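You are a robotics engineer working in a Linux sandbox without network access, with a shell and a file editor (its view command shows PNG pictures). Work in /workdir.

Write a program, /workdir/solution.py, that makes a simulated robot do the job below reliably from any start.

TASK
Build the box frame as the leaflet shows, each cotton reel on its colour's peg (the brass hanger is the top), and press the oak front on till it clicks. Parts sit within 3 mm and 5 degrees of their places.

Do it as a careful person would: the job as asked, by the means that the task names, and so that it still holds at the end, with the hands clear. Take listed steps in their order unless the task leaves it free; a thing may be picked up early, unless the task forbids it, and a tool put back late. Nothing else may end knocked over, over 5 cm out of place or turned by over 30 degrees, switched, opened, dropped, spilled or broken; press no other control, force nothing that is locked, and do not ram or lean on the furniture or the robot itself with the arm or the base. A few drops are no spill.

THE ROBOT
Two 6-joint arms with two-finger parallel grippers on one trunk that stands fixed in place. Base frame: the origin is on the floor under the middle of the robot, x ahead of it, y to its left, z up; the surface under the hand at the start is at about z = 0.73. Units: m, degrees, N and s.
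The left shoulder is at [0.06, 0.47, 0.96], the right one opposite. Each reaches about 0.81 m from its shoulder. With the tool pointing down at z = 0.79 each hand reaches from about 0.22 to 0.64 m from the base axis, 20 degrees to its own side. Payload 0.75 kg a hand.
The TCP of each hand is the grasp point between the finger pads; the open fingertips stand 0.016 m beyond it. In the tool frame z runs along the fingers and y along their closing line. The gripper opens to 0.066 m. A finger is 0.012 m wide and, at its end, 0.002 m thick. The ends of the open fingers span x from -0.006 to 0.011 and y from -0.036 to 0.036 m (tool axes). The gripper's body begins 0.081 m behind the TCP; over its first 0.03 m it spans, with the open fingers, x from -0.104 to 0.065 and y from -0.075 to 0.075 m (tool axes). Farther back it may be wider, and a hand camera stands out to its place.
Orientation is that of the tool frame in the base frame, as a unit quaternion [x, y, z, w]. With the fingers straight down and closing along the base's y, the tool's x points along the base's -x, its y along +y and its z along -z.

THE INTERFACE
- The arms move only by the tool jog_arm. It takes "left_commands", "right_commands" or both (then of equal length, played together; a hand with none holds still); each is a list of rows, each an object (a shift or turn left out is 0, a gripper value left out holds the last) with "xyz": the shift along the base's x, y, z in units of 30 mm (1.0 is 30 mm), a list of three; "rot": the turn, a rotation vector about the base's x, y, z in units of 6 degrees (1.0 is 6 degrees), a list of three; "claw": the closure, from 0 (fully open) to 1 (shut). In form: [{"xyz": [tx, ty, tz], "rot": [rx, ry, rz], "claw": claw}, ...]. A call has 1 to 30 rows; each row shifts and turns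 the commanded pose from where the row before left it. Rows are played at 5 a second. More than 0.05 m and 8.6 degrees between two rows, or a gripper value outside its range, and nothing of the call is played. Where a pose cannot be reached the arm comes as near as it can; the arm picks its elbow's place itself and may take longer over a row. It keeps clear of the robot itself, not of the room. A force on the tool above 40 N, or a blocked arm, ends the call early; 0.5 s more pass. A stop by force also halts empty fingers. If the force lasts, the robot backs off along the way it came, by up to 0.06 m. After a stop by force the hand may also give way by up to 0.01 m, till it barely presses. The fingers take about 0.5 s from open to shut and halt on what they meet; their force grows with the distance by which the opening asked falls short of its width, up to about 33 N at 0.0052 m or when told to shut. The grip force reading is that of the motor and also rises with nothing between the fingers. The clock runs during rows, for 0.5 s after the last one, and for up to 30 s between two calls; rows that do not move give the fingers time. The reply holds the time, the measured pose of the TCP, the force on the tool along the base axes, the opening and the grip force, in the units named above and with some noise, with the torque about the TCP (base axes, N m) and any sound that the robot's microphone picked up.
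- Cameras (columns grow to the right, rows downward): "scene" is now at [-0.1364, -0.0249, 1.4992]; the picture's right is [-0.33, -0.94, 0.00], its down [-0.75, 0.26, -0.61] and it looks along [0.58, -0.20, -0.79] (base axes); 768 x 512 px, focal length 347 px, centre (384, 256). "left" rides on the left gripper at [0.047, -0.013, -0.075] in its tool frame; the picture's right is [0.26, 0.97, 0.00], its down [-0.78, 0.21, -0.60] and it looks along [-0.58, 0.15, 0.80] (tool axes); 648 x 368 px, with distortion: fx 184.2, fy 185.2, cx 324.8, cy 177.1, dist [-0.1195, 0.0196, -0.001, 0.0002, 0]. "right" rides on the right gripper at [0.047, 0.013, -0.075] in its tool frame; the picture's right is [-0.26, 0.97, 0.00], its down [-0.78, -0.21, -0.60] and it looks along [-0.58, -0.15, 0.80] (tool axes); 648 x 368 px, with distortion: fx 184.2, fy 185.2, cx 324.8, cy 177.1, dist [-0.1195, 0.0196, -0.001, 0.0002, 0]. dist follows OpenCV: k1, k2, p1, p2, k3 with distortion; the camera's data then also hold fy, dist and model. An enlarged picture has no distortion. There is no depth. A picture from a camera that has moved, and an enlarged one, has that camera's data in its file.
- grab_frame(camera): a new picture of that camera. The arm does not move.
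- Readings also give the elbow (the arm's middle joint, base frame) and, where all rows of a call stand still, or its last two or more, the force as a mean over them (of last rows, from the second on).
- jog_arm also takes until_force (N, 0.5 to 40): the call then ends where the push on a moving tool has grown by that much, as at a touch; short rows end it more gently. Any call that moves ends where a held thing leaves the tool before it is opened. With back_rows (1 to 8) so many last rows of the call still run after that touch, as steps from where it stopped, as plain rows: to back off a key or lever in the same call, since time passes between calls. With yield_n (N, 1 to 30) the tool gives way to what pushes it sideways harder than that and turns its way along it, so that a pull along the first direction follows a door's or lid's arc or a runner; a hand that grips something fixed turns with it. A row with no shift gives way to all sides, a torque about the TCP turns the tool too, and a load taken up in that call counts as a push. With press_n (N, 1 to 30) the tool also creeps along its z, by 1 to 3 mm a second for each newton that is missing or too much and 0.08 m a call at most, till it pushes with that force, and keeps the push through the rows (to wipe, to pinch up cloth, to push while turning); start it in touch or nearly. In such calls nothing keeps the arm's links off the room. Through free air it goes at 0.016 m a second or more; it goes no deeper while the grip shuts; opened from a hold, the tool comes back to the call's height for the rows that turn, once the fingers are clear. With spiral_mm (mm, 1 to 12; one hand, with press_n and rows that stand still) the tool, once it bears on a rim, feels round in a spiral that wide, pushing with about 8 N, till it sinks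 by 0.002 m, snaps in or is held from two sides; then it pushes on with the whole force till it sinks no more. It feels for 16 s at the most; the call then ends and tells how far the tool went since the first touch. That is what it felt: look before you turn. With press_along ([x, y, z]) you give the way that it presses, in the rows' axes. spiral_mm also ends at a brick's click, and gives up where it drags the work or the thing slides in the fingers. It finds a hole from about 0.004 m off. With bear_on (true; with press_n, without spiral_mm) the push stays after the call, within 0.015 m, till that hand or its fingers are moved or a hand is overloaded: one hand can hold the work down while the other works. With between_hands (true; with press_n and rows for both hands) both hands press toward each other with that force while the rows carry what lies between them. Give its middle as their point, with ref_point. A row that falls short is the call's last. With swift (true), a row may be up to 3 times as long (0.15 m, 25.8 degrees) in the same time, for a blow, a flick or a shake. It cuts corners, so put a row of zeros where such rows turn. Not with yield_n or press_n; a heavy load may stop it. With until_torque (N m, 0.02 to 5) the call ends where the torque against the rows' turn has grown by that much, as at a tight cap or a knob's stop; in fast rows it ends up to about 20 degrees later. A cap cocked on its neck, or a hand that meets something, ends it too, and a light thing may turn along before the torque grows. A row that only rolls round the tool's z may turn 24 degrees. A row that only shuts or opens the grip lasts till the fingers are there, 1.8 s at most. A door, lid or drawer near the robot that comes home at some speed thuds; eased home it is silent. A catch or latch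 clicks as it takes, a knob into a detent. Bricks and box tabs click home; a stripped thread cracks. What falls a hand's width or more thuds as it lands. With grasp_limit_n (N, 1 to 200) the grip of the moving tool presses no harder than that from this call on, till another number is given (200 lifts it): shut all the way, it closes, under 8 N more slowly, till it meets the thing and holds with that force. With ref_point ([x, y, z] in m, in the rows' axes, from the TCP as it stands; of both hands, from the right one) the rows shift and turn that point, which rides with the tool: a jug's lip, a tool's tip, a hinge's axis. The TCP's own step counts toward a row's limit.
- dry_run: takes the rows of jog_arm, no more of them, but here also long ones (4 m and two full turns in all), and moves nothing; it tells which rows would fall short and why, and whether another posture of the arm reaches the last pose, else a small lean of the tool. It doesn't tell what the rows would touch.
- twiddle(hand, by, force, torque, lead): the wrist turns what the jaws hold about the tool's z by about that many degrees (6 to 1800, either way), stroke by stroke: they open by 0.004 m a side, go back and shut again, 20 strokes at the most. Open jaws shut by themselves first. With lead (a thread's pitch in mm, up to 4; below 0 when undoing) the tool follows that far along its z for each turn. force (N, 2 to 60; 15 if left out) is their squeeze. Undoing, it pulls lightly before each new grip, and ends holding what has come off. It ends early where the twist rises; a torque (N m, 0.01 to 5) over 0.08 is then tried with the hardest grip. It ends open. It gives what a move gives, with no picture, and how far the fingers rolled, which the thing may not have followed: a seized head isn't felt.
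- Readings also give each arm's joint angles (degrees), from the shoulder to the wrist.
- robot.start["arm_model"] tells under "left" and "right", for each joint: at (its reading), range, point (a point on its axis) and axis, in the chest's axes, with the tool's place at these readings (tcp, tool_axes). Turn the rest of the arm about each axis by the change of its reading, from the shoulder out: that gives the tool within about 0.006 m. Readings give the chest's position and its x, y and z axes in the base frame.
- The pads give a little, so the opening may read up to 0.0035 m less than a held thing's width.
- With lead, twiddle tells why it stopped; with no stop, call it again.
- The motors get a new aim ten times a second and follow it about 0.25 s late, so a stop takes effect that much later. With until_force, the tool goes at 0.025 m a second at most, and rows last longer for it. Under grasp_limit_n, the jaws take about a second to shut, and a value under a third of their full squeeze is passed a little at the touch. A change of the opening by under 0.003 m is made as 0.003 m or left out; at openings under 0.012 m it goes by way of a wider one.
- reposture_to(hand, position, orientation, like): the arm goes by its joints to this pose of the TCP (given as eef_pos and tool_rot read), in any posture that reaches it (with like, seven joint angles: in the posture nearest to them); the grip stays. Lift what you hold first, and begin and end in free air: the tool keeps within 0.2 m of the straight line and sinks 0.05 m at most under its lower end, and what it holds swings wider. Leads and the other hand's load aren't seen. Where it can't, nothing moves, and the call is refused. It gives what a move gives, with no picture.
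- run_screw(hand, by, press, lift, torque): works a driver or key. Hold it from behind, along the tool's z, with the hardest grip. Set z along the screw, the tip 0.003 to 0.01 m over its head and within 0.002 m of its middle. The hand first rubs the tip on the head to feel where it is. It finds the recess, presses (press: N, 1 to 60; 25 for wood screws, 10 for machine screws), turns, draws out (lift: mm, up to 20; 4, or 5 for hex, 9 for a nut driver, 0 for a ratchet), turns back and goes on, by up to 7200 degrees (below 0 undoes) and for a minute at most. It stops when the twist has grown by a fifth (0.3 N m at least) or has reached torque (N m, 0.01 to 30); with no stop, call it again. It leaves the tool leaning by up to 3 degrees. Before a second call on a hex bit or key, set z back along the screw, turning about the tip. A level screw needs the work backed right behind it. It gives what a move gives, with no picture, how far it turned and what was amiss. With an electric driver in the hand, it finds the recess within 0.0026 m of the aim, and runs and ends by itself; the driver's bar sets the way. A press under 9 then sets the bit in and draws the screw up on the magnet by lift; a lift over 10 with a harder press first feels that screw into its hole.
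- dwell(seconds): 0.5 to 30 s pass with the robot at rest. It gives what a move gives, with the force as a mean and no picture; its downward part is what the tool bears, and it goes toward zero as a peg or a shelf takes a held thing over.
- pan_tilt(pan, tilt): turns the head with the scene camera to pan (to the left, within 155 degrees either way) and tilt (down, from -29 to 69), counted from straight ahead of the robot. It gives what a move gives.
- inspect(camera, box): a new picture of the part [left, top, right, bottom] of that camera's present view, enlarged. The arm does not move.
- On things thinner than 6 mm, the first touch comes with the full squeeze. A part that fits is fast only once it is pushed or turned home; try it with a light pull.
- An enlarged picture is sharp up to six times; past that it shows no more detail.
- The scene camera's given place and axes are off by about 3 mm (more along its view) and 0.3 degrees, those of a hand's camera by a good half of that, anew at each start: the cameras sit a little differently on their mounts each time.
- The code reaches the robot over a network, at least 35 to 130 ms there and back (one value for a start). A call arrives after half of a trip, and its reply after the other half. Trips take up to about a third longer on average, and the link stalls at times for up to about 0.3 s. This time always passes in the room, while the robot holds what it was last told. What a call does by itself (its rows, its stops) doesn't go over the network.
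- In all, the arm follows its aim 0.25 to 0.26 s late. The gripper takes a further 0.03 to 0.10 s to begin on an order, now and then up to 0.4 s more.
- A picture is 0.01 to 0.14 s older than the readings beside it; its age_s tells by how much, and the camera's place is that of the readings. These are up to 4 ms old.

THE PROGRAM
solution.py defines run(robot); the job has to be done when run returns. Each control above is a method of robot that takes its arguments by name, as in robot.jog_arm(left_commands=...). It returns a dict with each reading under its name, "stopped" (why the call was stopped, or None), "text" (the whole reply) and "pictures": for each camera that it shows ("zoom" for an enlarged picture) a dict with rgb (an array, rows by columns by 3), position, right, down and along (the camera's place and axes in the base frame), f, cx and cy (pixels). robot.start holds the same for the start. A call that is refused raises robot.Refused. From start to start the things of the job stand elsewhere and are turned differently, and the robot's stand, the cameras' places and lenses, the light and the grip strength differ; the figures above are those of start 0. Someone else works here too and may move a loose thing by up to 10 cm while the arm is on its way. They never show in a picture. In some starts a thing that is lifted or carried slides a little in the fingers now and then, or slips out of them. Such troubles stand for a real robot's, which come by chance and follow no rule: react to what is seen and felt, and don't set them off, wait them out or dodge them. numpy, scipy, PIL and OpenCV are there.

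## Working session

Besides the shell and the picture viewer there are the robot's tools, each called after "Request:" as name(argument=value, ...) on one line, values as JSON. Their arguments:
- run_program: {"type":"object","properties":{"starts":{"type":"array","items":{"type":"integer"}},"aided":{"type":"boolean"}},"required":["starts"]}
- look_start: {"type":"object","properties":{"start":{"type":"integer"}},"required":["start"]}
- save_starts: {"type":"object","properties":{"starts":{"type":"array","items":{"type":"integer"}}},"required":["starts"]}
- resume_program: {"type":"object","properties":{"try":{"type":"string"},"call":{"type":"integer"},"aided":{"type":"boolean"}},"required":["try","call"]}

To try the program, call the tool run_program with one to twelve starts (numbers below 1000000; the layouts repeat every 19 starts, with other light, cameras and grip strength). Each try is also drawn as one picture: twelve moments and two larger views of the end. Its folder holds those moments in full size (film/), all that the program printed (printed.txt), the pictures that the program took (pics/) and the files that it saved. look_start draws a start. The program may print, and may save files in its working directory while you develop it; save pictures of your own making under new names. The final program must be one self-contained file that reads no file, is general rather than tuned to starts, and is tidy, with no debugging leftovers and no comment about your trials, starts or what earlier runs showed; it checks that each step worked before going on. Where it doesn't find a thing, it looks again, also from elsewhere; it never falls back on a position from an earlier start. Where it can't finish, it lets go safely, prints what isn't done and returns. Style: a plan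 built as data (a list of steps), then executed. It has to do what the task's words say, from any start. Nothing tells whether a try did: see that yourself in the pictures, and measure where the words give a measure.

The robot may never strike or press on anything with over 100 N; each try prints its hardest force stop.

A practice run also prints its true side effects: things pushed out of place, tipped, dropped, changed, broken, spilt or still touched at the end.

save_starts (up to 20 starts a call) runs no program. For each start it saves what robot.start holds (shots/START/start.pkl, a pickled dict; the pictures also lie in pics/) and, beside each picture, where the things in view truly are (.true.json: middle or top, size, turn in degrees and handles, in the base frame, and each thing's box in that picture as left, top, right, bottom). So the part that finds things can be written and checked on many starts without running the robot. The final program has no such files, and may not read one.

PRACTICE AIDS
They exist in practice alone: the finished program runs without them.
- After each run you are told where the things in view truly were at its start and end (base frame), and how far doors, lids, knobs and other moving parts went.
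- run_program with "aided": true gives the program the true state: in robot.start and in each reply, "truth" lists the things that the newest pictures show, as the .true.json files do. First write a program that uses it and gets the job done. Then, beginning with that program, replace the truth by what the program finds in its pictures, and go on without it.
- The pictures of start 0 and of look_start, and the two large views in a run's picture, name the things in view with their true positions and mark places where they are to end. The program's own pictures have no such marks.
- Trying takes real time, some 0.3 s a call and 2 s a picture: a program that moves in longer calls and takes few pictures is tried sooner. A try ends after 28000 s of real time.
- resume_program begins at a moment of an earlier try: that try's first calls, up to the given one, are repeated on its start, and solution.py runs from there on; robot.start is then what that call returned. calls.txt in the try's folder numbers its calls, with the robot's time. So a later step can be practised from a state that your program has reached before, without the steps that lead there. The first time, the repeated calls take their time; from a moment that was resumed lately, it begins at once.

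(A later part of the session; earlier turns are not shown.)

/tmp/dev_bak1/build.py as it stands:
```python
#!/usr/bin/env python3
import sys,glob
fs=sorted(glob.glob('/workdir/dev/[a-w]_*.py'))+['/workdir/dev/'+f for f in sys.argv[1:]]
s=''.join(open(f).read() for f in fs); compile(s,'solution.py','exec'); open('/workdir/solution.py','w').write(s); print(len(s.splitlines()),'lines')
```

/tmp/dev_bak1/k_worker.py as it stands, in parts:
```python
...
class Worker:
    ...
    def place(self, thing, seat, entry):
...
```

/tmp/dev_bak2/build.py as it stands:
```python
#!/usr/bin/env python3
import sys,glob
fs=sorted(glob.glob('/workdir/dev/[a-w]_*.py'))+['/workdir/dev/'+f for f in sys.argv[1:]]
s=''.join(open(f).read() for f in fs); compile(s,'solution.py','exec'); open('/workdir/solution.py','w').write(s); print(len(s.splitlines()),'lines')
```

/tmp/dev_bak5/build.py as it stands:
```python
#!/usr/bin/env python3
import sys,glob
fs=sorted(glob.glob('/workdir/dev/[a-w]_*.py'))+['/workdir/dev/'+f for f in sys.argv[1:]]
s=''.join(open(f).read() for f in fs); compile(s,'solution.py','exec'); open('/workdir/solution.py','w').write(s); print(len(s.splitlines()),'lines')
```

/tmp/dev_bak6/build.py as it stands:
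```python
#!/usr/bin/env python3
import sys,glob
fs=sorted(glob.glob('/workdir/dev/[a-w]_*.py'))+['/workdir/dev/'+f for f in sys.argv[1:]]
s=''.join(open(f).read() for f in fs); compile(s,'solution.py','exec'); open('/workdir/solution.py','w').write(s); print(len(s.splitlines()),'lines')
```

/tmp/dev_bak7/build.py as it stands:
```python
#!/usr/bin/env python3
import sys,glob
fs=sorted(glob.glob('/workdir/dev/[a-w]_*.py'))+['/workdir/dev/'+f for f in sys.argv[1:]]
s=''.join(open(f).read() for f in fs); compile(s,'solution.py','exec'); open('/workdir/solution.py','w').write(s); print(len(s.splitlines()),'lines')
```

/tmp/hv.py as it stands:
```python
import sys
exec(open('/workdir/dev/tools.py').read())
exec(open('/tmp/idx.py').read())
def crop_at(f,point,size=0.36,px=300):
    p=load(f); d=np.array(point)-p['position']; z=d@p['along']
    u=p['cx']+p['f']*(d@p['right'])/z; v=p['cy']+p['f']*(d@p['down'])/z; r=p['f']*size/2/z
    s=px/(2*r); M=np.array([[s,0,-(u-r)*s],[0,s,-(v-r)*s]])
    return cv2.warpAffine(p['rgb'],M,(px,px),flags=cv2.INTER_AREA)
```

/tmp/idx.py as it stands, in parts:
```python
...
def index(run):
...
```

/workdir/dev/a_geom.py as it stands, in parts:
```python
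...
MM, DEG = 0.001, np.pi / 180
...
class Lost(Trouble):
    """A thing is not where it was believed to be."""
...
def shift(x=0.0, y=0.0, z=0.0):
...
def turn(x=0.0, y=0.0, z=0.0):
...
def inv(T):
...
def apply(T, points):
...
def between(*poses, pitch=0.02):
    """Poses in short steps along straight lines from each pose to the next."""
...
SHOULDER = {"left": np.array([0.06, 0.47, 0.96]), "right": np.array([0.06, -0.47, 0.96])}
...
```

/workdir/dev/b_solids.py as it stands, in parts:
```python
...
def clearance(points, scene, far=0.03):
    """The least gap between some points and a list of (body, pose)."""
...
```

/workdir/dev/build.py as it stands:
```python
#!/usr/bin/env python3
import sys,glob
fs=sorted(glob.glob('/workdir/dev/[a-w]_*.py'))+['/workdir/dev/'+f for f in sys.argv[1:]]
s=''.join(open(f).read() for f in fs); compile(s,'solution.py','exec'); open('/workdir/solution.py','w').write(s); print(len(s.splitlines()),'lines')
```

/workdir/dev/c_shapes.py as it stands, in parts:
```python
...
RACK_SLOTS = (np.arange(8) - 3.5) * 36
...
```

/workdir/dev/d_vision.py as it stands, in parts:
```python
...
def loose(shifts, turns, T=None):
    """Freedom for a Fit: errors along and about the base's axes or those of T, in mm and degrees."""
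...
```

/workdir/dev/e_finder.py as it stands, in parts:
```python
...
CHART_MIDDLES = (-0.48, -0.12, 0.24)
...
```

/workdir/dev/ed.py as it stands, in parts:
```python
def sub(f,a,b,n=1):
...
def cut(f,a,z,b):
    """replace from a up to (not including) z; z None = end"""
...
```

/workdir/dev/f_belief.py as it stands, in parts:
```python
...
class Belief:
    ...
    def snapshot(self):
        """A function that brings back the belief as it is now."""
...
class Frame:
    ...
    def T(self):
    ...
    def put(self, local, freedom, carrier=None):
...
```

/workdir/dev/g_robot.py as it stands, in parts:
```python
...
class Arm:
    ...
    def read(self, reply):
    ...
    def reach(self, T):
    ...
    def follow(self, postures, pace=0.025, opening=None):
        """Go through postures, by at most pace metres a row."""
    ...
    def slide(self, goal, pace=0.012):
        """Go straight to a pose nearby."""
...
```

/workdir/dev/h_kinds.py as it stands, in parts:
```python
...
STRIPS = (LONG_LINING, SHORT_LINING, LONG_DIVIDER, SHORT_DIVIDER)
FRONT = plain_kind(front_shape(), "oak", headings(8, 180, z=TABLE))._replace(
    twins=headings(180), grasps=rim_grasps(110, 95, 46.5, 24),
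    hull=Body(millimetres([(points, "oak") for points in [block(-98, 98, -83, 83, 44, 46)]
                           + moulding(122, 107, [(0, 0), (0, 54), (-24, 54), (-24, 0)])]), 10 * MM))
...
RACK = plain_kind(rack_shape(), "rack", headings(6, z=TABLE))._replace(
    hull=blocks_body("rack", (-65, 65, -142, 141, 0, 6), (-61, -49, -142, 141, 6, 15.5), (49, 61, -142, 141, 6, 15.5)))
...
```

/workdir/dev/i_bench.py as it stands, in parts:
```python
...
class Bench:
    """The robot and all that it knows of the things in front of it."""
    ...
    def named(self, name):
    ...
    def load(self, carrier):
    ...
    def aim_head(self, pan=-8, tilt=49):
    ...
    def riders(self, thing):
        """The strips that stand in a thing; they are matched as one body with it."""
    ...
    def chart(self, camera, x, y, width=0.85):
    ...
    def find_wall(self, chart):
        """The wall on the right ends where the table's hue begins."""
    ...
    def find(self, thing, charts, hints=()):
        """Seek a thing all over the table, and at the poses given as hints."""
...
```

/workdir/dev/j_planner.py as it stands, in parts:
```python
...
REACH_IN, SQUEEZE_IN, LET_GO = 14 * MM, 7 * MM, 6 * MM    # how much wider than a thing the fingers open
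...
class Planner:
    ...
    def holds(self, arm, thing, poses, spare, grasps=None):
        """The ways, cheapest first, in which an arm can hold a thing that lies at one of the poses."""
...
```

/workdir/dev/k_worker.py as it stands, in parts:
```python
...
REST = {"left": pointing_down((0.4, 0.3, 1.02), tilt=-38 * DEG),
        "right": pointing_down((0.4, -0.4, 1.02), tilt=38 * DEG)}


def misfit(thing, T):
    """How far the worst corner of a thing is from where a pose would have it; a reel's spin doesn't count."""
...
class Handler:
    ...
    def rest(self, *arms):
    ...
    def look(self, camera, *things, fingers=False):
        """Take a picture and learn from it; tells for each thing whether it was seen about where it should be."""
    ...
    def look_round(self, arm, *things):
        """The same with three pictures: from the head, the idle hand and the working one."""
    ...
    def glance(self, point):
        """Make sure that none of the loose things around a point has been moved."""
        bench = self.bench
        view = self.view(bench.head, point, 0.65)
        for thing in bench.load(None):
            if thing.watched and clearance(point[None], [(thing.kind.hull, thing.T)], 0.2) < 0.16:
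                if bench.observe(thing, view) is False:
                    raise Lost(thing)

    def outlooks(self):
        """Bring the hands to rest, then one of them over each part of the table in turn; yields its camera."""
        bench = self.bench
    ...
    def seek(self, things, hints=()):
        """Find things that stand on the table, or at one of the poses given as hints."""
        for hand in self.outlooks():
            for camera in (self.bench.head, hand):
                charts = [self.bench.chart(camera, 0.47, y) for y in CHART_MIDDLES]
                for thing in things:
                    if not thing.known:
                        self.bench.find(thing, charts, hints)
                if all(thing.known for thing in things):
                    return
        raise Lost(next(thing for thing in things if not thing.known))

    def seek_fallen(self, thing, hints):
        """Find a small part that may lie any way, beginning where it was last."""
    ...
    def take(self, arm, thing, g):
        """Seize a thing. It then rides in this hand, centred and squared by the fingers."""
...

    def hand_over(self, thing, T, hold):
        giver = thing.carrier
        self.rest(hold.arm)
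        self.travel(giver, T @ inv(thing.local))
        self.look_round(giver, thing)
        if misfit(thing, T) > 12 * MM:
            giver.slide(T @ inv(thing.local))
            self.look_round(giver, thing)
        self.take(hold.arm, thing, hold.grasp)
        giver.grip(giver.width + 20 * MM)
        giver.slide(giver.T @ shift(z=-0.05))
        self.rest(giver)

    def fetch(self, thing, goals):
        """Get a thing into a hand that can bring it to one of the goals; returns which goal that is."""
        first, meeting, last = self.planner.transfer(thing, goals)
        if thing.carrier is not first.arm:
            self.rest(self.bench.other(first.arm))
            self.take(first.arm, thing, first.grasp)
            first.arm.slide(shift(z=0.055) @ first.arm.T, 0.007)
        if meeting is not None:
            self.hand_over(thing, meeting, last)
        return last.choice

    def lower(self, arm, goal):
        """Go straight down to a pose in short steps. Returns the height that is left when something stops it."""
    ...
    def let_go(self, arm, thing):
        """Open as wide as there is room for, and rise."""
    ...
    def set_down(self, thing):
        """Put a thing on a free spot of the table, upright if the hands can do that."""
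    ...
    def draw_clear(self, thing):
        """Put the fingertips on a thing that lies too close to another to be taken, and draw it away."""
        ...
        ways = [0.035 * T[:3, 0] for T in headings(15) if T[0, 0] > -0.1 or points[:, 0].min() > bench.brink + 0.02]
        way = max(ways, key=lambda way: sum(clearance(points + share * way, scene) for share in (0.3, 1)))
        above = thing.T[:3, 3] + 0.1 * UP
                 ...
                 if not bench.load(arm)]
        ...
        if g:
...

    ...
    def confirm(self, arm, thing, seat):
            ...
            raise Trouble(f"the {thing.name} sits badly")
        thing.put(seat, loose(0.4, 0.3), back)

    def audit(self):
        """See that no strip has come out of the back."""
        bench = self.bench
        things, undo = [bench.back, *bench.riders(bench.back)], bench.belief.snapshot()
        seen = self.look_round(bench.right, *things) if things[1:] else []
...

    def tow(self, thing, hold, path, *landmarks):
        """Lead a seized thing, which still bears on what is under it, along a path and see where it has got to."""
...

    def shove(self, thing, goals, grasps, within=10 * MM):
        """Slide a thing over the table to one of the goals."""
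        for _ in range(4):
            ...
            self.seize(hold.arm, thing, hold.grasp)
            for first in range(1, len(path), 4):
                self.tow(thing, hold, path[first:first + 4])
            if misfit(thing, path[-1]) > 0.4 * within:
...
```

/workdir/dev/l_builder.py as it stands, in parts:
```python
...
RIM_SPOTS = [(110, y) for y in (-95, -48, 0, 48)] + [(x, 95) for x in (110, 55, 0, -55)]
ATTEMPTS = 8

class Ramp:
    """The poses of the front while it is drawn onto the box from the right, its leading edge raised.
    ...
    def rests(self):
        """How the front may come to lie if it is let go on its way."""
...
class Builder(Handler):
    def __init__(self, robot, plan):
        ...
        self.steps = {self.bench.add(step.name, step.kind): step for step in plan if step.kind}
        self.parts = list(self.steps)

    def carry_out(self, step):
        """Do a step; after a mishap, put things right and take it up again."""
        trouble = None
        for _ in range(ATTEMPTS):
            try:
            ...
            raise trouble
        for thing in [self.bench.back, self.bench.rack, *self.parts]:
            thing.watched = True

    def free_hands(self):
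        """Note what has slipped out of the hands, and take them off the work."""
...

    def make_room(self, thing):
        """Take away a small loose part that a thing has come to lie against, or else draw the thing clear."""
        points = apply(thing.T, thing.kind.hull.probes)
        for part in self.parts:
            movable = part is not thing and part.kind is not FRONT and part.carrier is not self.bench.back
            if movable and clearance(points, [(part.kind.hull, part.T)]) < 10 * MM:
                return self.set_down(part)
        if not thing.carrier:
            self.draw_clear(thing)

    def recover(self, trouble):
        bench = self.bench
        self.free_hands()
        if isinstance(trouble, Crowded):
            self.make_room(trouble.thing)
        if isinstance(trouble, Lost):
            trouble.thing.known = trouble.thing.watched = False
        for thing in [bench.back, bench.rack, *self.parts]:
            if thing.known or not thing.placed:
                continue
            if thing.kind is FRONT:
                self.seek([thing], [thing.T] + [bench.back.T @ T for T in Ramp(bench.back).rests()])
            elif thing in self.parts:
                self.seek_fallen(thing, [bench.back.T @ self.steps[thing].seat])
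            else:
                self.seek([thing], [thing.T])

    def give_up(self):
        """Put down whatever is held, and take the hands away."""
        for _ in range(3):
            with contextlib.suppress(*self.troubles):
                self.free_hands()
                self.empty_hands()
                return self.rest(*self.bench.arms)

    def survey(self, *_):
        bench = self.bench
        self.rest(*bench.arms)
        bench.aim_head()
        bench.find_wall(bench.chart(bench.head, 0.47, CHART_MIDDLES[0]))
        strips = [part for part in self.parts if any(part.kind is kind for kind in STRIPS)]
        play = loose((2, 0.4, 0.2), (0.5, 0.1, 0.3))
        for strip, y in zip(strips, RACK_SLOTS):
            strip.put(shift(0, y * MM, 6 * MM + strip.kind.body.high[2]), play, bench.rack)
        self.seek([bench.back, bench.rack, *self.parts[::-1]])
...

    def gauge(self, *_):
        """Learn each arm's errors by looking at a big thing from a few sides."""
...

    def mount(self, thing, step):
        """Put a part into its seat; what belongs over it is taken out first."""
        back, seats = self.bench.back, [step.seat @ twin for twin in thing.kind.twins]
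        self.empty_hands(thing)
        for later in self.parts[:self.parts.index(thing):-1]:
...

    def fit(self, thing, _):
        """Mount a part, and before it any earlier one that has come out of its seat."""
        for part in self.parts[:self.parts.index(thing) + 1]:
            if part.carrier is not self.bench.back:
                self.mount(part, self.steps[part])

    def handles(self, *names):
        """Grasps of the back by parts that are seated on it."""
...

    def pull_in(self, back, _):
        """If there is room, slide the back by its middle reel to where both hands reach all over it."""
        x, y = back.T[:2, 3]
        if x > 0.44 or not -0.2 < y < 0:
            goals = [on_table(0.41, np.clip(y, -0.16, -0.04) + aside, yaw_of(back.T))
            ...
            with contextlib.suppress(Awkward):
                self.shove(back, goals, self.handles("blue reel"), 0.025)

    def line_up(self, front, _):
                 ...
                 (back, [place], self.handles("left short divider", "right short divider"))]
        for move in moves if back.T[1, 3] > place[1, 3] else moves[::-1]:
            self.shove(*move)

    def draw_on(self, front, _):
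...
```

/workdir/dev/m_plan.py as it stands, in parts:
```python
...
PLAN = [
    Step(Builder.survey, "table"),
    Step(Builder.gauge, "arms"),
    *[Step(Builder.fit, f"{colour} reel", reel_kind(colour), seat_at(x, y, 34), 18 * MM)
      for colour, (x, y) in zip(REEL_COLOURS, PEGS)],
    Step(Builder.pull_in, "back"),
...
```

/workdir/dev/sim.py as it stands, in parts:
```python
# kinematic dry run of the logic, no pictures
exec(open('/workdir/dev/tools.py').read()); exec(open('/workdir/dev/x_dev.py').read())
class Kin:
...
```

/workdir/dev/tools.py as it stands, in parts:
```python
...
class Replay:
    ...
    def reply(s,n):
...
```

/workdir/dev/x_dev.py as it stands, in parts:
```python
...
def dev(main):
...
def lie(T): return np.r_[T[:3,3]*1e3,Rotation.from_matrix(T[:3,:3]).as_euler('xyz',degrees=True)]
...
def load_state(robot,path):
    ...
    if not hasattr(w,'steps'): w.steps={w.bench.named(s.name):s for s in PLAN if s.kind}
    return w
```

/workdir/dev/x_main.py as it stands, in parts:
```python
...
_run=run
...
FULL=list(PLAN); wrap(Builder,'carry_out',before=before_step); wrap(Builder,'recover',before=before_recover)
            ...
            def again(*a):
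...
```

View /tmp/a.png

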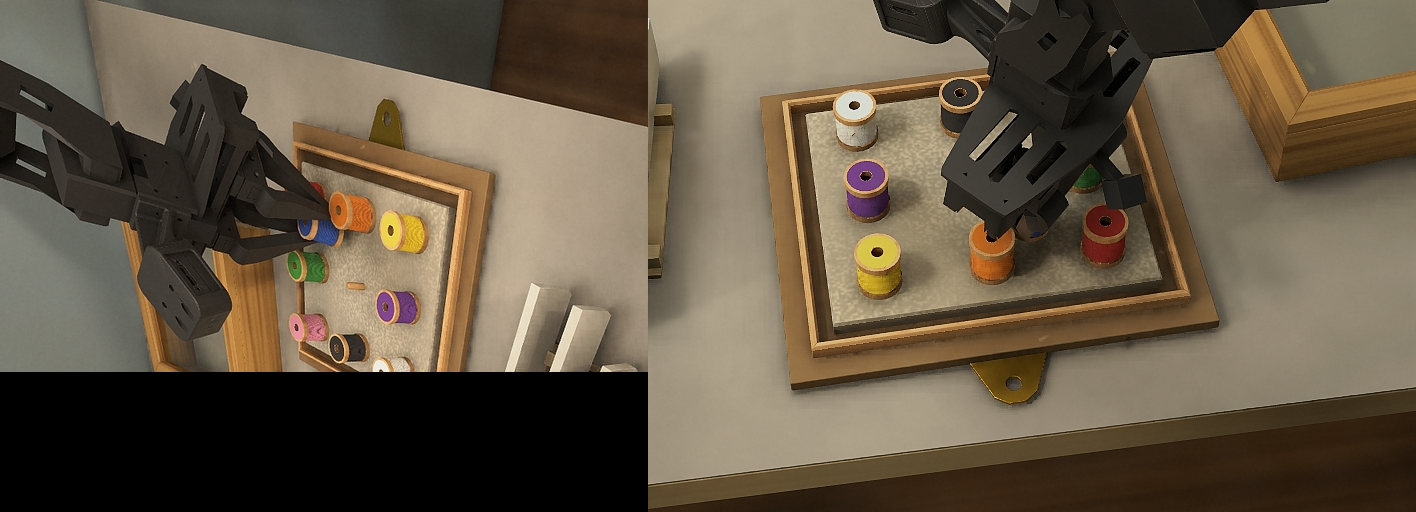

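```bash
cd /workdir && cp -r dev /tmp/dev_bak8 && cat dev/ed.py && sed -n 1,75p dev/a_geom.py && grep -n "def clearance" -A14 dev/b_solids.py && cat dev/f_belief.py | sed -n 45,86p; grep -n "class Trouble" -A22 dev/*.py | cut -d- -f3- | head -30; cat dev/x_drop.py dev/x_inject.py
```

```text
def sub(f,a,b,n=1):
    f='/workdir/dev/'+f; s=open(f).read(); assert a in s,(f,a); open(f,'w').write(s.replace(a,b,n))
def cut(f,a,z,b):
    """replace from a up to (not including) z; z None = end"""
    f='/workdir/dev/'+f; s=open(f).read(); i=s.index(a); j=len(s) if z is None else s.index(z,i+1); open(f,'w').write(s[:i]+b+s[j:])
"""Builds the box frame with cotton reels.

Models of the parts are fitted to the edges in the pictures, and one filter turns these fits into the poses of the
parts and the errors of the arms. PLAN, at the end of the file, lists the steps; run() carries them out.
"""
import contextlib
import itertools
from collections import namedtuple
from functools import lru_cache

import cv2
import numpy as np
from scipy.linalg import block_diag
from scipy.ndimage import gaussian_filter1d, maximum_filter1d
from scipy.spatial import ConvexHull
from scipy.spatial.transform import Rotation

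MM, DEG = 0.001, np.pi / 180
TABLE = 0.73
UP = np.array([0.0, 0.0, 1.0])


class Trouble(Exception):
    """A step did not go as planned."""


class Awkward(Trouble):
    """A thing lies, or is held, so that it cannot be brought where it should go."""


class Lost(Trouble):
    """A thing is not where it was believed to be."""
    words = "the {} is not where it was"

    def __init__(self, thing):
        super().__init__(self.words.format(thing.name))
        self.thing = thing


class Crowded(Lost):
    """Something is in the way of the fingers."""
    words = "the fingers cannot get at the {}"


# ---------------------------------------------------------------- poses (4 x 4 matrices)

def pose(shift=(0, 0, 0), turn=(0, 0, 0)):
    """The pose with this shift and this rotation vector."""
    T = np.eye(4)
    T[:3, :3] = cv2.Rodrigues(np.array(turn, float))[0]
    T[:3, 3] = shift
    return T


def shift(x=0.0, y=0.0, z=0.0):
    return pose((x, y, z))


def turn(x=0.0, y=0.0, z=0.0):
    return pose(turn=(x, y, z))


def inv(T):
    out = np.eye(4)
    out[:3, :3] = T[:3, :3].T
    out[:3, 3] = -T[:3, 3] @ T[:3, :3]
    return out


def apply(T, points):
    return np.asarray(points) @ T[:3, :3].T + T[:3, 3]


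def norm(v):
    return np.linalg.norm(v, axis=-1)
62:def clearance(points, scene, far=0.03):
63-    """The least gap between some points and a list of (body, pose)."""
64-    low, high, least = points.min(0), points.max(0), far
65-    for body, T in scene:
66-        middle, half = apply(T, (body.low + body.high) / 2), np.abs(T[:3, :3]) @ (body.high - body.low) / 2 + far
67-        if (middle - half < high).all() and (middle + half > low).all():
68-            least = min(least, body.gap((points - T[:3, 3]) @ T[:3, :3], far))
69-    return least
70-
71-
72-def meets_box(origin, slope, low, high):
73-    a, b = (low - origin) * slope, (high - origin) * slope
74-    return np.maximum(np.minimum(a, b).max(1), 0) <= np.maximum(a, b).min(1)
75-
76-

def lever(origin, point):
    """Turns a step about origin into the same motion as a step about point."""
    M = np.eye(6)
    M[:3, 3:] = np.cross(np.eye(3), point - origin).T
    return M


class Frame:
    """An uncertain pose, in the room or on a carrier; its errors are counted along its own axes."""

    def __init__(self, belief, local, freedom, carrier=None):
        self.belief, self.local, self.carrier = belief, local, carrier
        self.slot = belief.enrol(self, freedom)

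    @property
    def T(self):
        return self.carrier.T @ self.local if self.carrier else self.local

    def slopes(self, point):
        """How each error in the belief moves this frame, as a step about a point."""
        T = self.T
        slopes = self.carrier.slopes(point) if self.carrier else np.zeros((6, len(self.belief.spread)))
        slopes[:, self.slot] = lever(T[:3, 3], point) @ np.kron(np.eye(2), T[:3, :3])
        return slopes

    def correct(self, step):
        self.local = self.local @ pose(step[:3], step[3:])

    def blur(self, freedom):
        self.belief.fade(self.slot, 1, freedom)

    def put(self, local, freedom, carrier=None):
        self.local, self.carrier = local, carrier
        self.belief.fade(self.slot, 0, freedom)

    def pass_to(self, carrier):
        """It stays where it is, and from now on moves with another carrier."""
        T = self.T
        rows = self.slopes(T[:3, 3]) - (carrier.slopes(T[:3, 3]) if carrier else 0)
        self.belief.recast(self.slot, np.kron(np.eye(2), T[:3, :3].T) @ rows, loose(0, 0))
        self.local, self.carrier = (inv(carrier.T) @ T if carrier else T), carrier
dev/a_geom.py:23:class Trouble(Exception):
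    """A step did not go as planned."""


class Awkward(Trouble):
    """A thing lies, or is held, so that it cannot be brought where it should go."""


class Lost(Trouble):
    """A thing is not where it was believed to be."""
    words = "the {} is not where it was"

    def __init__(self, thing):
        super().__init__(self.words.format(thing.name))
        self.thing = thing


class Crowded(Lost):
    """Something is in the way of the fingers."""
    words = "the fingers cannot get at the {}"


# ---------------------------------------------------------------- poses (4 x 4 matrices)
# practice only: let parts fall on purpose
DROP={'rows':None}
_send=Arm.send
def let_fall(arm):
    DROP['rows']=None; t=W.bench.load(arm)[0]; log('DROP',t.name,lie(t.T)); print(len(REC.calls),'DROP',t.name)
    _send(arm,[arm.aim]*6,arm.width+.008); raise Trouble('the held thing left the tool')
def send(s,aims,opening=None,**k):
    if DROP['rows'] is not None and opening is None and W.bench.load(s):
        if len(aims)>=DROP['rows']: _send(s,aims[:max(1,DROP['rows'])]); let_fall(s)
        DROP['rows']-=len(aims)
    _send(s,aims,opening,**k)
Arm.send=send
wrap(Handler,'lower',before=lambda s,arm,g:DROP['rows'] is not None and let_fall(arm))
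def seed(robot): return np.random.default_rng(int(robot.start['pictures']['scene']['rgb'].sum())+SALT)
SALT=0
# practice only: drops at random steps, then the normal recovery
TODO=None
def arm_drop(s,step):
    global W,TODO,RNG
    W=s; i=[k for k,x in enumerate(FULL) if x is step][0]
    if TODO is None:
        RNG=seed(REC); TODO=[] if RESUME else [int(RNG.integers(12,16)),int(RNG.integers(16,20))]
    DROP['rows']=int(RNG.integers(4,10)) if i in TODO else None
wrap(Builder,'carry_out',before=arm_drop)
SALT=3
TOWS={'n':None}
def tow_drop(s,t,h,path,*a):
    if t.kind is FRONT and a:
        if TOWS['n'] is None: TOWS['n']=-1 if RESUME else int(RNG.integers(3,15))
        TOWS['n']-=1
        if TOWS['n']==0:
            log('DROP front'); print(len(REC.calls),'DROP front'); _send(h.arm,[h.arm.aim]*6,h.arm.width+.02); raise Trouble('the held thing left the tool')
wrap(Handler,'tow',before=tow_drop)
```

```bash
cd /workdir && cat > solution.py <<'E'
def run(robot):
    s = robot.start
    print(s["text"][:900])
    robot.inspect(camera="right", box=[224, 10, 424, 240])
E
python - <<'E'
exec(open('/tmp/hv.py').read())
ix,calls=index('045_start154')
for n,t,k,f,p in ix:
    if n in(302,304): print(n,json.load(open(f[:-4]+'.json')))
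E
```

```text
302 {'position': [0.433, -0.1108, 0.8987], 'right': [-0.5117, 0.8577, 0.0496], 'down': [0.65, 0.3488, 0.6751], 'along': [0.5617, 0.3777, -0.7361], 'f': 266.6, 'cx': 325.4, 'cy': 276.4, 'age_s': 0.041}
304 {'position': [0.4323, -0.1127, 0.8706], 'right': [-0.5093, 0.8587, 0.0564], 'down': [0.6544, 0.3439, 0.6734], 'along': [0.5589, 0.3799, -0.7372], 'f': 266.6, 'cx': 325.4, 'cy': 276.4, 'age_s': 0.04}
```

Request:
resume_program(try="045_start154", call=309, aided=true)

```text
start 154: the program ran to its end; ended at 498 s after 1 calls; force stops 0; side effects: rf reel blue is still touched; rf reel orange is still touched; picture: runs/046_start154/film.png
truly, at the start (base frame, m): box frame back middle [0.46, -0.077, 0.749], turned 92.0 degrees; long lining strip middle [0.497, 0.111, 0.757], turned -5.0 degrees; long lining strip middle [0.499, 0.147, 0.757], turned -5.0 degrees; short lining strip middle [0.502, 0.183, 0.757], turned -5.0 degrees; short lining strip middle [0.505, 0.219, 0.757], turned -5.0 degrees; long divider middle [0.508, 0.255, 0.752], turned -5.0 degrees; long divider middle [0.511, 0.291, 0.752], turned -5.0 degrees; short divider middle [0.514, 0.327, 0.752], turned -5.0 degrees; short divider middle [0.516, 0.363, 0.752], turned -5.0 degrees; red cotton reel middle [0.417, -0.517, 0.744], turned -123.0 degrees; orange cotton reel middle [0.409, -0.364, 0.744], turned -101.0 degrees; yellow cotton reel middle [0.349, -0.304, 0.744], turned -94.0 degrees; green cotton reel middle [0.357, -0.471, 0.744], turned -117.0 degrees; blue cotton reel middle [0.347, -0.256, 0.744], turned -108.0 degrees; purple cotton reel middle [0.41, -0.26, 0.744], turned -88.0 degrees; pink cotton reel middle [0.419, -0.418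, 0.744], turned -82.0 degrees
truly, at the end (base frame, m): box frame back middle [0.439, -0.089, 0.749], turned 92.0 degrees; long lining strip middle [0.497, 0.111, 0.757], turned -5.0 degrees; long lining strip middle [0.499, 0.147, 0.757], turned -5.0 degrees; short lining strip middle [0.502, 0.183, 0.757], turned -5.0 degrees; short lining strip middle [0.505, 0.219, 0.757], turned -5.0 degrees; long divider middle [0.508, 0.255, 0.752], turned -5.0 degrees; long divider middle [0.511, 0.291, 0.752], turned -5.0 degrees; short divider middle [0.514, 0.327, 0.752], turned -5.0 degrees; short divider middle [0.516, 0.363, 0.752], turned -5.0 degrees; red cotton reel middle [0.4, -0.155, 0.764], turned -30.0 degrees; orange cotton reel middle [0.398, -0.09, 0.764], turned -72.0 degrees; yellow cotton reel middle [0.397, -0.025, 0.764], turned 40.0 degrees; green cotton reel middle [0.456, -0.153, 0.764], turned -48.0 degrees; blue cotton reel middle [0.415, -0.115, 0.777], turned 43.0 degrees; purple cotton reel middle [0.452, -0.024, 0.764], turned -21.0 degrees; pink cotton reel middle [0.51, -0.152, 0.764], turned -50.0 degrees
t: 498.1
left_eef_pos: [0.403, 0.301, 1.0294]
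left_tool_rot: [-0.01, 0.933, -0.359, -0.006]
left_force: [1.4, 0.4, 3.6]
left_moment: [0.04, 0.19, -0.17]
left_gripper_width: 0.066
left_grasp_force: 0.1
left_joint angles: [5.8, -0.4, 0.0, 106.5, 43.8, 74.6, -5.5]
left_elbow: [0.117, 0.4641, 1.2599]
right_eef_pos: [0.4169, -0.1213, 0.7862]
right_tool_rot: [-0.381, 0.922, 0.031, 0.058]
right_force: [13.9, 10.0, -4.0]
right_moment: [-0.24, 0.35, -0.06]
right_gripper_width: 0.0248
right_grasp_force: 27.6
right_joint angles: [44.0, 37.7, 0.0, 88.4, 1.3, 46.5, -1.8]
right_elbow: [0.226, -0.31, 1.161]
right joints allow a turn about the tool's z of: [170.0, -170.0]
chest position: [0.0002, -0.0, 0.9599]
chest axes: [[1.0, 0.0, 0.0], [0.0, 1.0, 0.0], [0.0, 0.0, 1.0]]
head pan, tilt: [-8.1, 49.0]
```

```bash
cd /workdir && python dev/build.py && cat >> solution.py <<'E'

def run(robot):
    b=Bench(robot); arm=b.right; T0=arm.T
    print('start',(T0[:3,3]*1e3).round(1),robot.start['right_force'])
    path=between(T0,shift(-0.064,-0.04)@T0,pitch=0.02)
    for st in [path[1:2],path[2:3],path[3:]]:
        arm.follow([arm.reach(T) for T in st],0.008)
        r=robot.inspect(camera="scene",box=[200,100,600,366])
        print(((arm.T-st[-1])[:3,3]*1e3).round(1),b.reply['right_force'],[(x['name'][:4],x['centre']) for x in r['truth'] if x['name'][:4] in('blue','box ')])
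E
```

```text
2125 lines
```

Request:
resume_program(try="045_start154", call=308, aided=true)

```text
start 154: the program crashed; ended at 495 s after 0 calls; force stops 0; side effects: rf reel blue is still touched; picture: runs/047_start154/film.png
truly, at the start (base frame, m): box frame back middle [0.46, -0.077, 0.749], turned 92.0 degrees; long lining strip middle [0.497, 0.111, 0.757], turned -5.0 degrees; long lining strip middle [0.499, 0.147, 0.757], turned -5.0 degrees; short lining strip middle [0.502, 0.183, 0.757], turned -5.0 degrees; short lining strip middle [0.505, 0.219, 0.757], turned -5.0 degrees; long divider middle [0.508, 0.255, 0.752], turned -5.0 degrees; long divider middle [0.511, 0.291, 0.752], turned -5.0 degrees; short divider middle [0.514, 0.327, 0.752], turned -5.0 degrees; short divider middle [0.516, 0.363, 0.752], turned -5.0 degrees; red cotton reel middle [0.417, -0.517, 0.744], turned -123.0 degrees; orange cotton reel middle [0.409, -0.364, 0.744], turned -101.0 degrees; yellow cotton reel middle [0.349, -0.304, 0.744], turned -94.0 degrees; green cotton reel middle [0.357, -0.471, 0.744], turned -117.0 degrees; blue cotton reel middle [0.347, -0.256, 0.744], turned -108.0 degrees; purple cotton reel middle [0.41, -0.26, 0.744], turned -88.0 degrees; pink cotton reel middle [0.419, -0.418, 0.744], turned -82.0 degrees
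truly, at the end (base frame, m): box frame back middle [0.459, -0.077, 0.749], turned 92.0 degrees; long lining strip middle [0.497, 0.111, 0.757], turned -5.0 degrees; long lining strip middle [0.499, 0.147, 0.757], turned -5.0 degrees; short lining strip middle [0.502, 0.183, 0.757], turned -5.0 degrees; short lining strip middle [0.505, 0.219, 0.757], turned -5.0 degrees; long divider middle [0.508, 0.255, 0.752], turned -5.0 degrees; long divider middle [0.511, 0.291, 0.752], turned -5.0 degrees; short divider middle [0.514, 0.327, 0.752], turned -5.0 degrees; short divider middle [0.516, 0.363, 0.752], turned -5.0 degrees; red cotton reel middle [0.421, -0.143, 0.764], turned -30.0 degrees; orange cotton reel middle [0.419, -0.078, 0.764], turned -25.0 degrees; yellow cotton reel middle [0.417, -0.013, 0.764], turned 41.0 degrees; green cotton reel middle [0.476, -0.141, 0.764], turned -49.0 degrees; blue cotton reel middle [0.474, -0.077, 0.764], turned 44.0 degrees; purple cotton reel middle [0.472, -0.012, 0.764], turned -21.0 degrees; pink cotton reel middle [0.531, -0.139, 0.764], turned -50.0 degrees
Traceback (most recent call last):
  File "solution.py", line 2128, in run
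    b=Bench(robot); arm=b.right; T0=arm.T
  File "solution.py", line 1100, in __init__
    self.arms = self.left, self.right = [Arm(robot, self.belief, side, self.take_in) for side in SHOULDER]
                                         ~~~^^^^^^^^^^^^^^^^^^^^^^^^^^^^^^^^^^^^^^^^
  File "solution.py", line 861, in __init__
    picture = robot.start["pictures"][side]
              ~~~~~~~~~~~~~~~~~~~~~~~^^^^^^
KeyError: 'left'
```

```bash
cd /workdir && sed -i 's/^    b=Bench(robot); arm=b.right; T0=arm.T/    robot.start["pictures"]={s:robot.grab_frame(camera=s)["pictures"][s] for s in SHOULDER}; b=Bench(robot); arm=b.right; T0=arm.T; arm.lean=np.sign(np.linalg.solve(jacobian("right",arm.posture),[0,0,-1,0,0,0]))*[0,1,1,0,1,0]/' solution.py; python - <<'E'
import pickle
s,c=pickle.load(open('/workdir/runs/042_start20/rec.pkl','rb'))
print(s['truth'][0])
E
```

```text
{'name': 'box frame back', 'centre': [0.447, -0.05, 0.749], 'size': [0.244, 0.243, 0.038], 'yaw': -89.0, 'tilt': 0, 'foot_top_z': [0.73, 0.768]}
```

Request:
resume_program(try="045_start154", call=308, aided=true)

```text
start 154: the program ran to its end; ended at 501 s after 8 calls; force stops 0; side effects: rf reel blue is still touched; picture: runs/048_start154/film.png
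truly, at the start (base frame, m): box frame back middle [0.46, -0.077, 0.749], turned 92.0 degrees; long lining strip middle [0.497, 0.111, 0.757], turned -5.0 degrees; long lining strip middle [0.499, 0.147, 0.757], turned -5.0 degrees; short lining strip middle [0.502, 0.183, 0.757], turned -5.0 degrees; short lining strip middle [0.505, 0.219, 0.757], turned -5.0 degrees; long divider middle [0.508, 0.255, 0.752], turned -5.0 degrees; long divider middle [0.511, 0.291, 0.752], turned -5.0 degrees; short divider middle [0.514, 0.327, 0.752], turned -5.0 degrees; short divider middle [0.516, 0.363, 0.752], turned -5.0 degrees; red cotton reel middle [0.417, -0.517, 0.744], turned -123.0 degrees; orange cotton reel middle [0.409, -0.364, 0.744], turned -101.0 degrees; yellow cotton reel middle [0.349, -0.304, 0.744], turned -94.0 degrees; green cotton reel middle [0.357, -0.471, 0.744], turned -117.0 degrees; blue cotton reel middle [0.347, -0.256, 0.744], turned -108.0 degrees; purple cotton reel middle [0.41, -0.26, 0.744], turned -88.0 degrees; pink cotton reel middle [0.419, -0.418, 0.744], turned -82.0 degrees
truly, at the end (base frame, m): box frame back middle [0.395, -0.116, 0.749], turned 91.0 degrees; long lining strip middle [0.497, 0.111, 0.757], turned -5.0 degrees; long lining strip middle [0.499, 0.147, 0.757], turned -5.0 degrees; short lining strip middle [0.502, 0.183, 0.757], turned -5.0 degrees; short lining strip middle [0.505, 0.219, 0.757], turned -5.0 degrees; long divider middle [0.508, 0.255, 0.752], turned -5.0 degrees; long divider middle [0.511, 0.291, 0.752], turned -5.0 degrees; short divider middle [0.514, 0.327, 0.752], turned -5.0 degrees; short divider middle [0.516, 0.363, 0.752], turned -5.0 degrees; red cotton reel middle [0.357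, -0.182, 0.764], turned -30.0 degrees; orange cotton reel middle [0.355, -0.117, 0.764], turned -26.0 degrees; yellow cotton reel middle [0.353, -0.052, 0.764], turned 40.0 degrees; green cotton reel middle [0.412, -0.18, 0.764], turned -49.0 degrees; blue cotton reel middle [0.409, -0.116, 0.764], turned 45.0 degrees; purple cotton reel middle [0.408, -0.051, 0.764], turned -22.0 degrees; pink cotton reel middle [0.466, -0.179, 0.764], turned -50.0 degrees
start [476.1 -83.  773.7] [-15.8, -13.5, 2.3]
[6.6 2.9 8.9] [18.5, 17.2, -6.6] [('box ', [0.451, -0.084, 0.749]), ('blue', [0.465, -0.084, 0.773])]
[2.9 0.7 4.5] [18.4, 15.6, -2.7] [('box ', [0.431, -0.096, 0.749]), ('blue', [0.445, -0.096, 0.769])]
[-1.   0.5  0.4] [17.3, 13.7, -3.0] [('box ', [0.395, -0.116, 0.749]), ('blue', [0.409, -0.116, 0.764])]
```

```bash
cd /workdir && python - <<'E'
exec(open('dev/ed.py').read())
sub('a_geom.py','''# ---------------------------------------------------------------- poses (4''','''class Missing(Lost):
    """A search from all sides has not found a thing."""
    words = "the {} is nowhere to be seen"


# ---------------------------------------------------------------- poses (4''')
f='k_worker.py'
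sub(f,"raise Lost(next(thing for thing in things if not thing.known))","raise Missing(next(thing for thing in things if not thing.known))")
sub(f,'''                    return
        raise Lost(thing)

    def approach''','''                    return
        raise Missing(thing)

    def approach''')
sub(f,'''    def hand_over(self, thing, T, hold):''','''    def pick_up(self, arm, thing, g):
        """Take a thing and raise it. If it jams in the rack and takes that along, both are put down again."""
        bench, rack = self.bench, self.bench.rack
        racked = thing.carrier is rack
        self.take(arm, thing, g)
        low = arm.T
        arm.slide(shift(z=0.055) @ low, 0.007)
        if racked and self.look(bench.head, rack) == [False]:
            undo = bench.belief.snapshot()
            rack.put(arm.T @ inv(low) @ rack.T, loose(4, 3))
            hangs, = self.look_round(arm, rack)
            undo()
            if hangs:
                self.lower(arm, low)
                self.let_go(arm, thing)
                thing.known = False
                raise Lost(rack)

    def hand_over(self, thing, T, hold):''')
sub(f,'''            self.take(first.arm, thing, first.grasp)
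            first.arm.slide(shift(z=0.055) @ first.arm.T, 0.007)
''','''            self.pick_up(first.arm, thing, first.grasp)
''')
sub(f,'''    def audit(self):
        """See that no strip has come out of the back."""
        bench = self.bench
        things, undo = [bench.back, *bench.riders(bench.back)], bench.belief.snapshot()''','''    def audit(self, *reels):
        """See that no strip, and none of these reels, has come out of the back."""
        bench = self.bench
        things, undo = [bench.back, *bench.riders(bench.back), *reels], bench.belief.snapshot()''')
sub(f,'''        """Slide a thing over the table to one of the goals."""''','''        """Slide a thing over the table to one of the goals; gently at first, since sticking joints raise the hand."""''')
sub(f,'''            for first in range(1, len(path), 4):
''','''            for T in between(*path[:2], pitch=7 * MM)[1:]:
                self.tow(thing, hold, [T])
            for first in range(2, len(path), 4):
''')
sub(f,"clearance(points + share * way, scene) for","clearance(points + share * way, scene, 0.08) for")
f='l_builder.py'
sub(f,"ATTEMPTS = 8","PATIENCE = 15        # mishaps in one step; a vain search counts as five\nRACK_PLAY = loose((2, 0.4, 0.2), (0.5, 0.1, 0.3))")
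sub(f,"        self.parts = list(self.steps)\n","        self.parts, self.fitted = list(self.steps), []\n")
cut(f,'        trouble = None\n','        for thing in [self.bench.back, self.bench.rack, *self.parts]:\n            thing.watched','''        trouble, patience = None, PATIENCE
        while patience > 0:
            try:
                if trouble:
                    self.recover(trouble)
                step.action(self, self.bench.named(step.name), step)
                break
            except self.troubles as error:
                trouble, patience = error, patience - (5 if isinstance(error, Missing) else 1)
        else:
            raise trouble
''')
cut(f,'    def make_room(self','    def give_up(self','''    def make_room(self, thing):
        """Take away a small loose part that a thing has come to lie against, or else draw the thing clear."""
        points = apply(thing.T, thing.kind.hull.probes)
        small = [part for part in self.parts if part.kind is not FRONT and part.carrier is not self.bench.back]
        for part in small:
            if part is not thing and clearance(points, [(part.kind.hull, part.T)]) < 10 * MM:
                return self.set_down(part)
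        if thing in small and not thing.carrier:
            if not any(self.planner.holds(arm, thing, [thing.T], REACH_IN) for arm in self.bench.arms):
                self.draw_clear(thing)

    def retrieve(self, part):
        """Find a small part again. It may be in its seat after all, or lean in the rack, where it is taken upright."""
        back, rack, seat = self.bench.back, self.bench.rack, self.steps[part].seat
        self.seek_fallen(part, [back.T @ seat])
        if min(misfit(part, back.T @ seat @ twin) for twin in part.kind.twins) < 5 * MM:
            part.put(seat, SEAT_PLAY, back)
        elif not part.is_reel and part.T[2, 2] > 0.95 and clearance(part.T[None, :3, 3], [(RACK.hull, rack.T)]) < 0.025:
            part.put(inv(rack.T) @ part.T @ turn(x=-np.arcsin(part.T[2, 1])), RACK_PLAY, rack)

    def recover(self, trouble):
        """Take the hands off the work, find what is lost, and put back what has come out of its seat."""
        bench = self.bench
        self.free_hands()
        if isinstance(trouble, Crowded):
            self.make_room(trouble.thing)
        if isinstance(trouble, Lost):
            trouble.thing.known = trouble.thing.watched = False
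        for thing in [bench.back, bench.rack, *self.parts]:
            if thing.known or not thing.placed:
                continue
            if thing.kind is FRONT:
                self.seek([thing], [thing.T] + [bench.back.T @ T for T in Ramp(bench.back).rests()])
            elif thing in self.parts:
                self.retrieve(thing)
            else:
                self.seek([thing], [thing.T])
        for part in self.fitted:
            self.mount(part)

''')
sub(f,'''        play = loose((2, 0.4, 0.2), (0.5, 0.1, 0.3))
''','')
sub(f,"strip.kind.body.high[2]), play, bench.rack)","strip.kind.body.high[2]), RACK_PLAY, bench.rack)")
sub(f,'''    def mount(self, thing, step):
        """Put a part into its seat; what belongs over it is taken out first."""
        back, seats = self.bench.back, [step.seat @ twin for twin in thing.kind.twins]
''','''    def mount(self, thing):
        """Put a part into its seat, unless it is there; what belongs over it is taken out first."""
        back, step = self.bench.back, self.steps[thing]
        if thing.carrier is back:
            return
        seats = [step.seat @ twin for twin in thing.kind.twins]
''')
cut(f,'    def fit(self, thing, _):','    def handles(self','''    def fit(self, thing, _):
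        self.mount(thing)
        self.fitted.append(thing)

''')
sub(f,'''        x, y = back.T[:2, 3]
        if x > 0.44''','''        (x, y), reel = back.T[:2, 3], self.bench.named("blue reel")
        self.audit(reel)
        if x > 0.44''')
sub(f,'''self.handles("blue reel"), 0.025)
''','''self.handles(reel.name), 0.025)
            self.audit(reel)
''')
sub(f,'''        for move in moves if back.T[1, 3] > place[1, 3] else moves[::-1]:
            self.shove(*move)
''','''        self.rest(*self.bench.arms)
        self.audit()
        for move in moves if back.T[1, 3] > place[1, 3] else moves[::-1]:
            self.shove(*move)
        self.audit()
''')
f='k_worker.py'
sub(f,"thing.put(seat, loose(0.4, 0.3), back)","thing.put(seat, SEAT_PLAY, back)")
sub(f,'''tilt=38 * DEG)}
''','''tilt=38 * DEG)}
SEAT_PLAY = loose(0.4, 0.3)
''')
E
python dev/build.py; python /tmp/lint.py; sed -n 1,44p dev/f_belief.py; grep -n "def between" -A12 dev/a_geom.py; cat dev/x_knock.py
```

```text
2169 lines
unused def run


# ---------------------------------------------------------------- what is believed about poses, and how surely

class Belief:
    """One Kalman filter over the errors of all poses and joint readings."""

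    def __init__(self):
        self.spread, self.members = np.zeros((0, 0)), []

    def enrol(self, member, freedom):
        first = len(self.spread)
        self.spread = block_diag(self.spread, freedom @ freedom.T)
        self.members.append(member)
        return slice(first, len(self.spread))

    def snapshot(self):
        """A function that brings back the belief as it is now."""
        spread, states = self.spread.copy(), [dict(vars(member)) for member in self.members]

        def restore():
            self.spread = spread.copy()
            for member, state in zip(self.members, states):
                vars(member).update(state)
        return restore

    def learn(self, slopes, step, before, after):
        """Take in that slopes @ errors was found to be step, its spread narrowing from before to after."""
        gain = np.linalg.solve(before, slopes @ self.spread).T
        self.spread -= gain @ (before - after) @ gain.T
        self.spread = (self.spread + self.spread.T) / 2
        for member in self.members:
            member.correct(gain[member.slot] @ step)

    def recast(self, slot, rows, freedom):
        """The errors in a slot become rows @ errors, plus fresh ones."""
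        self.spread[slot] = rows @ self.spread
        self.spread[:, slot] = self.spread @ rows.T
        self.spread[slot, slot] += freedom @ freedom.T

    def fade(self, slot, keep, freedom):
        """The errors in a slot shrink to these shares, and fresh ones are added."""
        self.recast(slot, np.eye(len(self.spread))[slot] * np.reshape(keep, (-1, 1)), freedom)

107:def between(*poses, pitch=0.02):
108-    """Poses in short steps along straight lines from each pose to the next."""
109-    path = [poses[0]]
110-    for A, B in zip(poses, poses[1:]):
111-        step = step_between(A, B)
112-        count = 1 + int((norm(step[:3]) + 0.12 * norm(step[3:])) / pitch)
113-        path += [nudged(A, step * (k + 1) / count) for k in range(count)]
114-    return path
115-
116-
117-# ---------------------------------------------------------------- the arms' kinematics
118-
119-UPPER_ARM, FOREARM, HAND, ELBOW_BEND = 0.3061, 0.3002, 0.2001, 11.16 * DEG
# practice only: upset a seated lining behind the program's back
KN={}
def knock(s,step):
    i=[k for k,x in enumerate(FULL) if x is step][0]; b=s.bench
    if not KN: KN['i']=-1 if RESUME else 16+int(REC.start['pictures']['scene']['rgb'].sum())%3
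    if i!=KN['i']: return
    t=max(s.parts[9:11] if i==18 else s.parts[11:13],key=lambda p:p.T[0,3]+(p.T[1,3] if i==18 else 0)); seat=t.local; out=np.sign(seat[:3,1]@seat[:3,3])
    log('KNOCK',t.name); print(len(REC.calls),'KNOCK',i,t.name)
    h=min([h for a in b.arms for h in s.planner.holds(a,t,[t.T],REACH_IN)[:1]],key=lambda h:h.cost+h.grasp.cost)
    s.rest(b.other(h.arm)); s.take(h.arm,t,h.grasp)
    go=lambda y,z,r:h.arm.slide(b.back.T@seat@pose((0,out*y*MM,z*MM),(-out*r*DEG,0,0))@inv(t.local),.004)
    if i==17: go(3,5,10); go(9,10,20)
    else: go(0,14,0); go(9,13,15)
    t.pass_to(None); h.arm.grip(.04); h.arm.slide(shift(z=.06)@h.arm.T); t.put(seat,loose(.4,.3),b.back); b.back.blur(flat(3,1,b.back.T)); s.rest(h.arm)
    dump_state(s,f'state/{len(REC.calls)}k.pkl')
_co=Builder.carry_out
def co(s,step): knock(s,step); _co(s,step)
Builder.carry_out=co
```

```bash
cd /workdir && python - <<'E'
exec(open('dev/ed.py').read())
f='k_worker.py'
cut(f,'    def audit(self','    def tow(self','''    def audit(self, *reels):
        """See that no strip, and none of these reels, has come out of the back."""
        bench = self.bench
        things = [bench.back, *(part for part in [*bench.riders(bench.back), *reels] if part.watched)]
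        undo = bench.belief.snapshot()
        seen = self.look_round(bench.right, *things) if things[1:] else []
        undo()
        if False in seen:
            raise Lost(things[seen.index(False)])

''')
f='l_builder.py'
sub(f,'''        self.rest(*self.bench.arms)
        self.audit()
        for move''','''        self.rest(*self.bench.arms)
        self.audit(*(part for part in self.parts if part.is_reel))
        for move''')
sub('x_dev.py',"    return w\n","    if not hasattr(w,'fitted'): w.fitted=[t for t,s in w.steps.items() if [x.name for x in FULL].index(s.name)<w.index and s.kind is not FRONT]\n    return w\n")
E
python dev/build.py; python /tmp/lint.py; timeout 500 python /tmp/t.py 3 2>&1 | tail -4; python dev/build.py x_dev.py x_main.py
```

```text
2170 lines
unused def run
[245] PLAN left short divider left c0.0 tip[ 0.  0. -2.] lean10 cam180 | None | left c0.6 tip[ 0.  0. -2.] lean10 cam180
[261] PLAN right short divider left c0.0 tip[45.  0.  4.] lean30 cam180 | None | left c2.4 tip[45.  0.  4.] lean30 cam180
[280] HAUL oak front right c0.0 tip[110.    0.   46.5] lean-0 cam90 11 [-155.2  -79.7    0.1   -0.    -0.    -9.4]
[293] HAUL back right c0.2 tip[32.5  0.  34. ] lean-10 cam-90 7 [  10.  -112.6    0.     0.     0.     0. ]
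2282 lines
```

```bash
cd /workdir && cat > dev/x_cold.py <<'E'
# practice only: resume a clean run without a saved belief. COLD = index of the step, BRINK, LOST = name
def main(robot):
    robot.start['pictures']={s:robot.grab_frame(camera=s)['pictures'][s] for s in SHOULDER}
    w=Builder(robot,FULL); b=w.bench; w.index=COLD
    w.rest(*b.arms); b.aim_head(); b.find_wall(b.chart(b.head,0.47,CHART_MIDDLES[0]))
    strips=[p for p in w.parts if any(p.kind is k for k in STRIPS)]
    for s,y in zip(strips,RACK_SLOTS): s.put(shift(0,y*MM,6*MM+s.kind.body.high[2]),RACK_PLAY,b.rack)
    for st in FULL[:COLD]:
        if st.kind and st.kind is not FRONT: p=b.named(st.name); p.put(st.seat,SEAT_PLAY,b.back); w.fitted.append(p)
    w.seek([b.back,b.rack,*w.parts[::-1]]); b.brink=BRINK; w.rest(*b.arms)
    b.find(b.leaflet,[b.chart(b.head,0.75,y,1.3) for y in CHART_MIDDLES]); w.gauge()
    for t in b.things[:2]+w.parts: t.watched=True
    del PLAN[:COLD]
    if LOST:
        first=[Lost(b.named(LOST))]; act=PLAN[0].action
        def again(*a):
            if first: raise first.pop()
            act(*a)
        PLAN[0]=FULL[COLD]=PLAN[0]._replace(action=again)
    Builder.__new__=lambda *a:w; Builder.__init__=lambda *a:None
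    if UPTO: del PLAN[UPTO-COLD+1:]
    _run(robot)
run=dev(main)
LOST=UPTO=None
E
python dev/build.py x_dev.py x_main.py x_cold.py; cat >> solution.py <<'E'
COLD=18; BRINK=0.24; LOST='left short divider'; UPTO=19
_ret=Builder.retrieve; ONCE=[1]
def ret(s,p):
    if ONCE:
        ONCE.pop(); s.seek_fallen(p,[]); p.put(inv(s.bench.rack.T)@p.T,RACK_PLAY,s.bench.rack)
    else: _ret(s,p)
    print('retrieved',lie(p.T),getattr(p.carrier,'name',None))
Builder.retrieve=ret
E
```

```text
2306 lines
```

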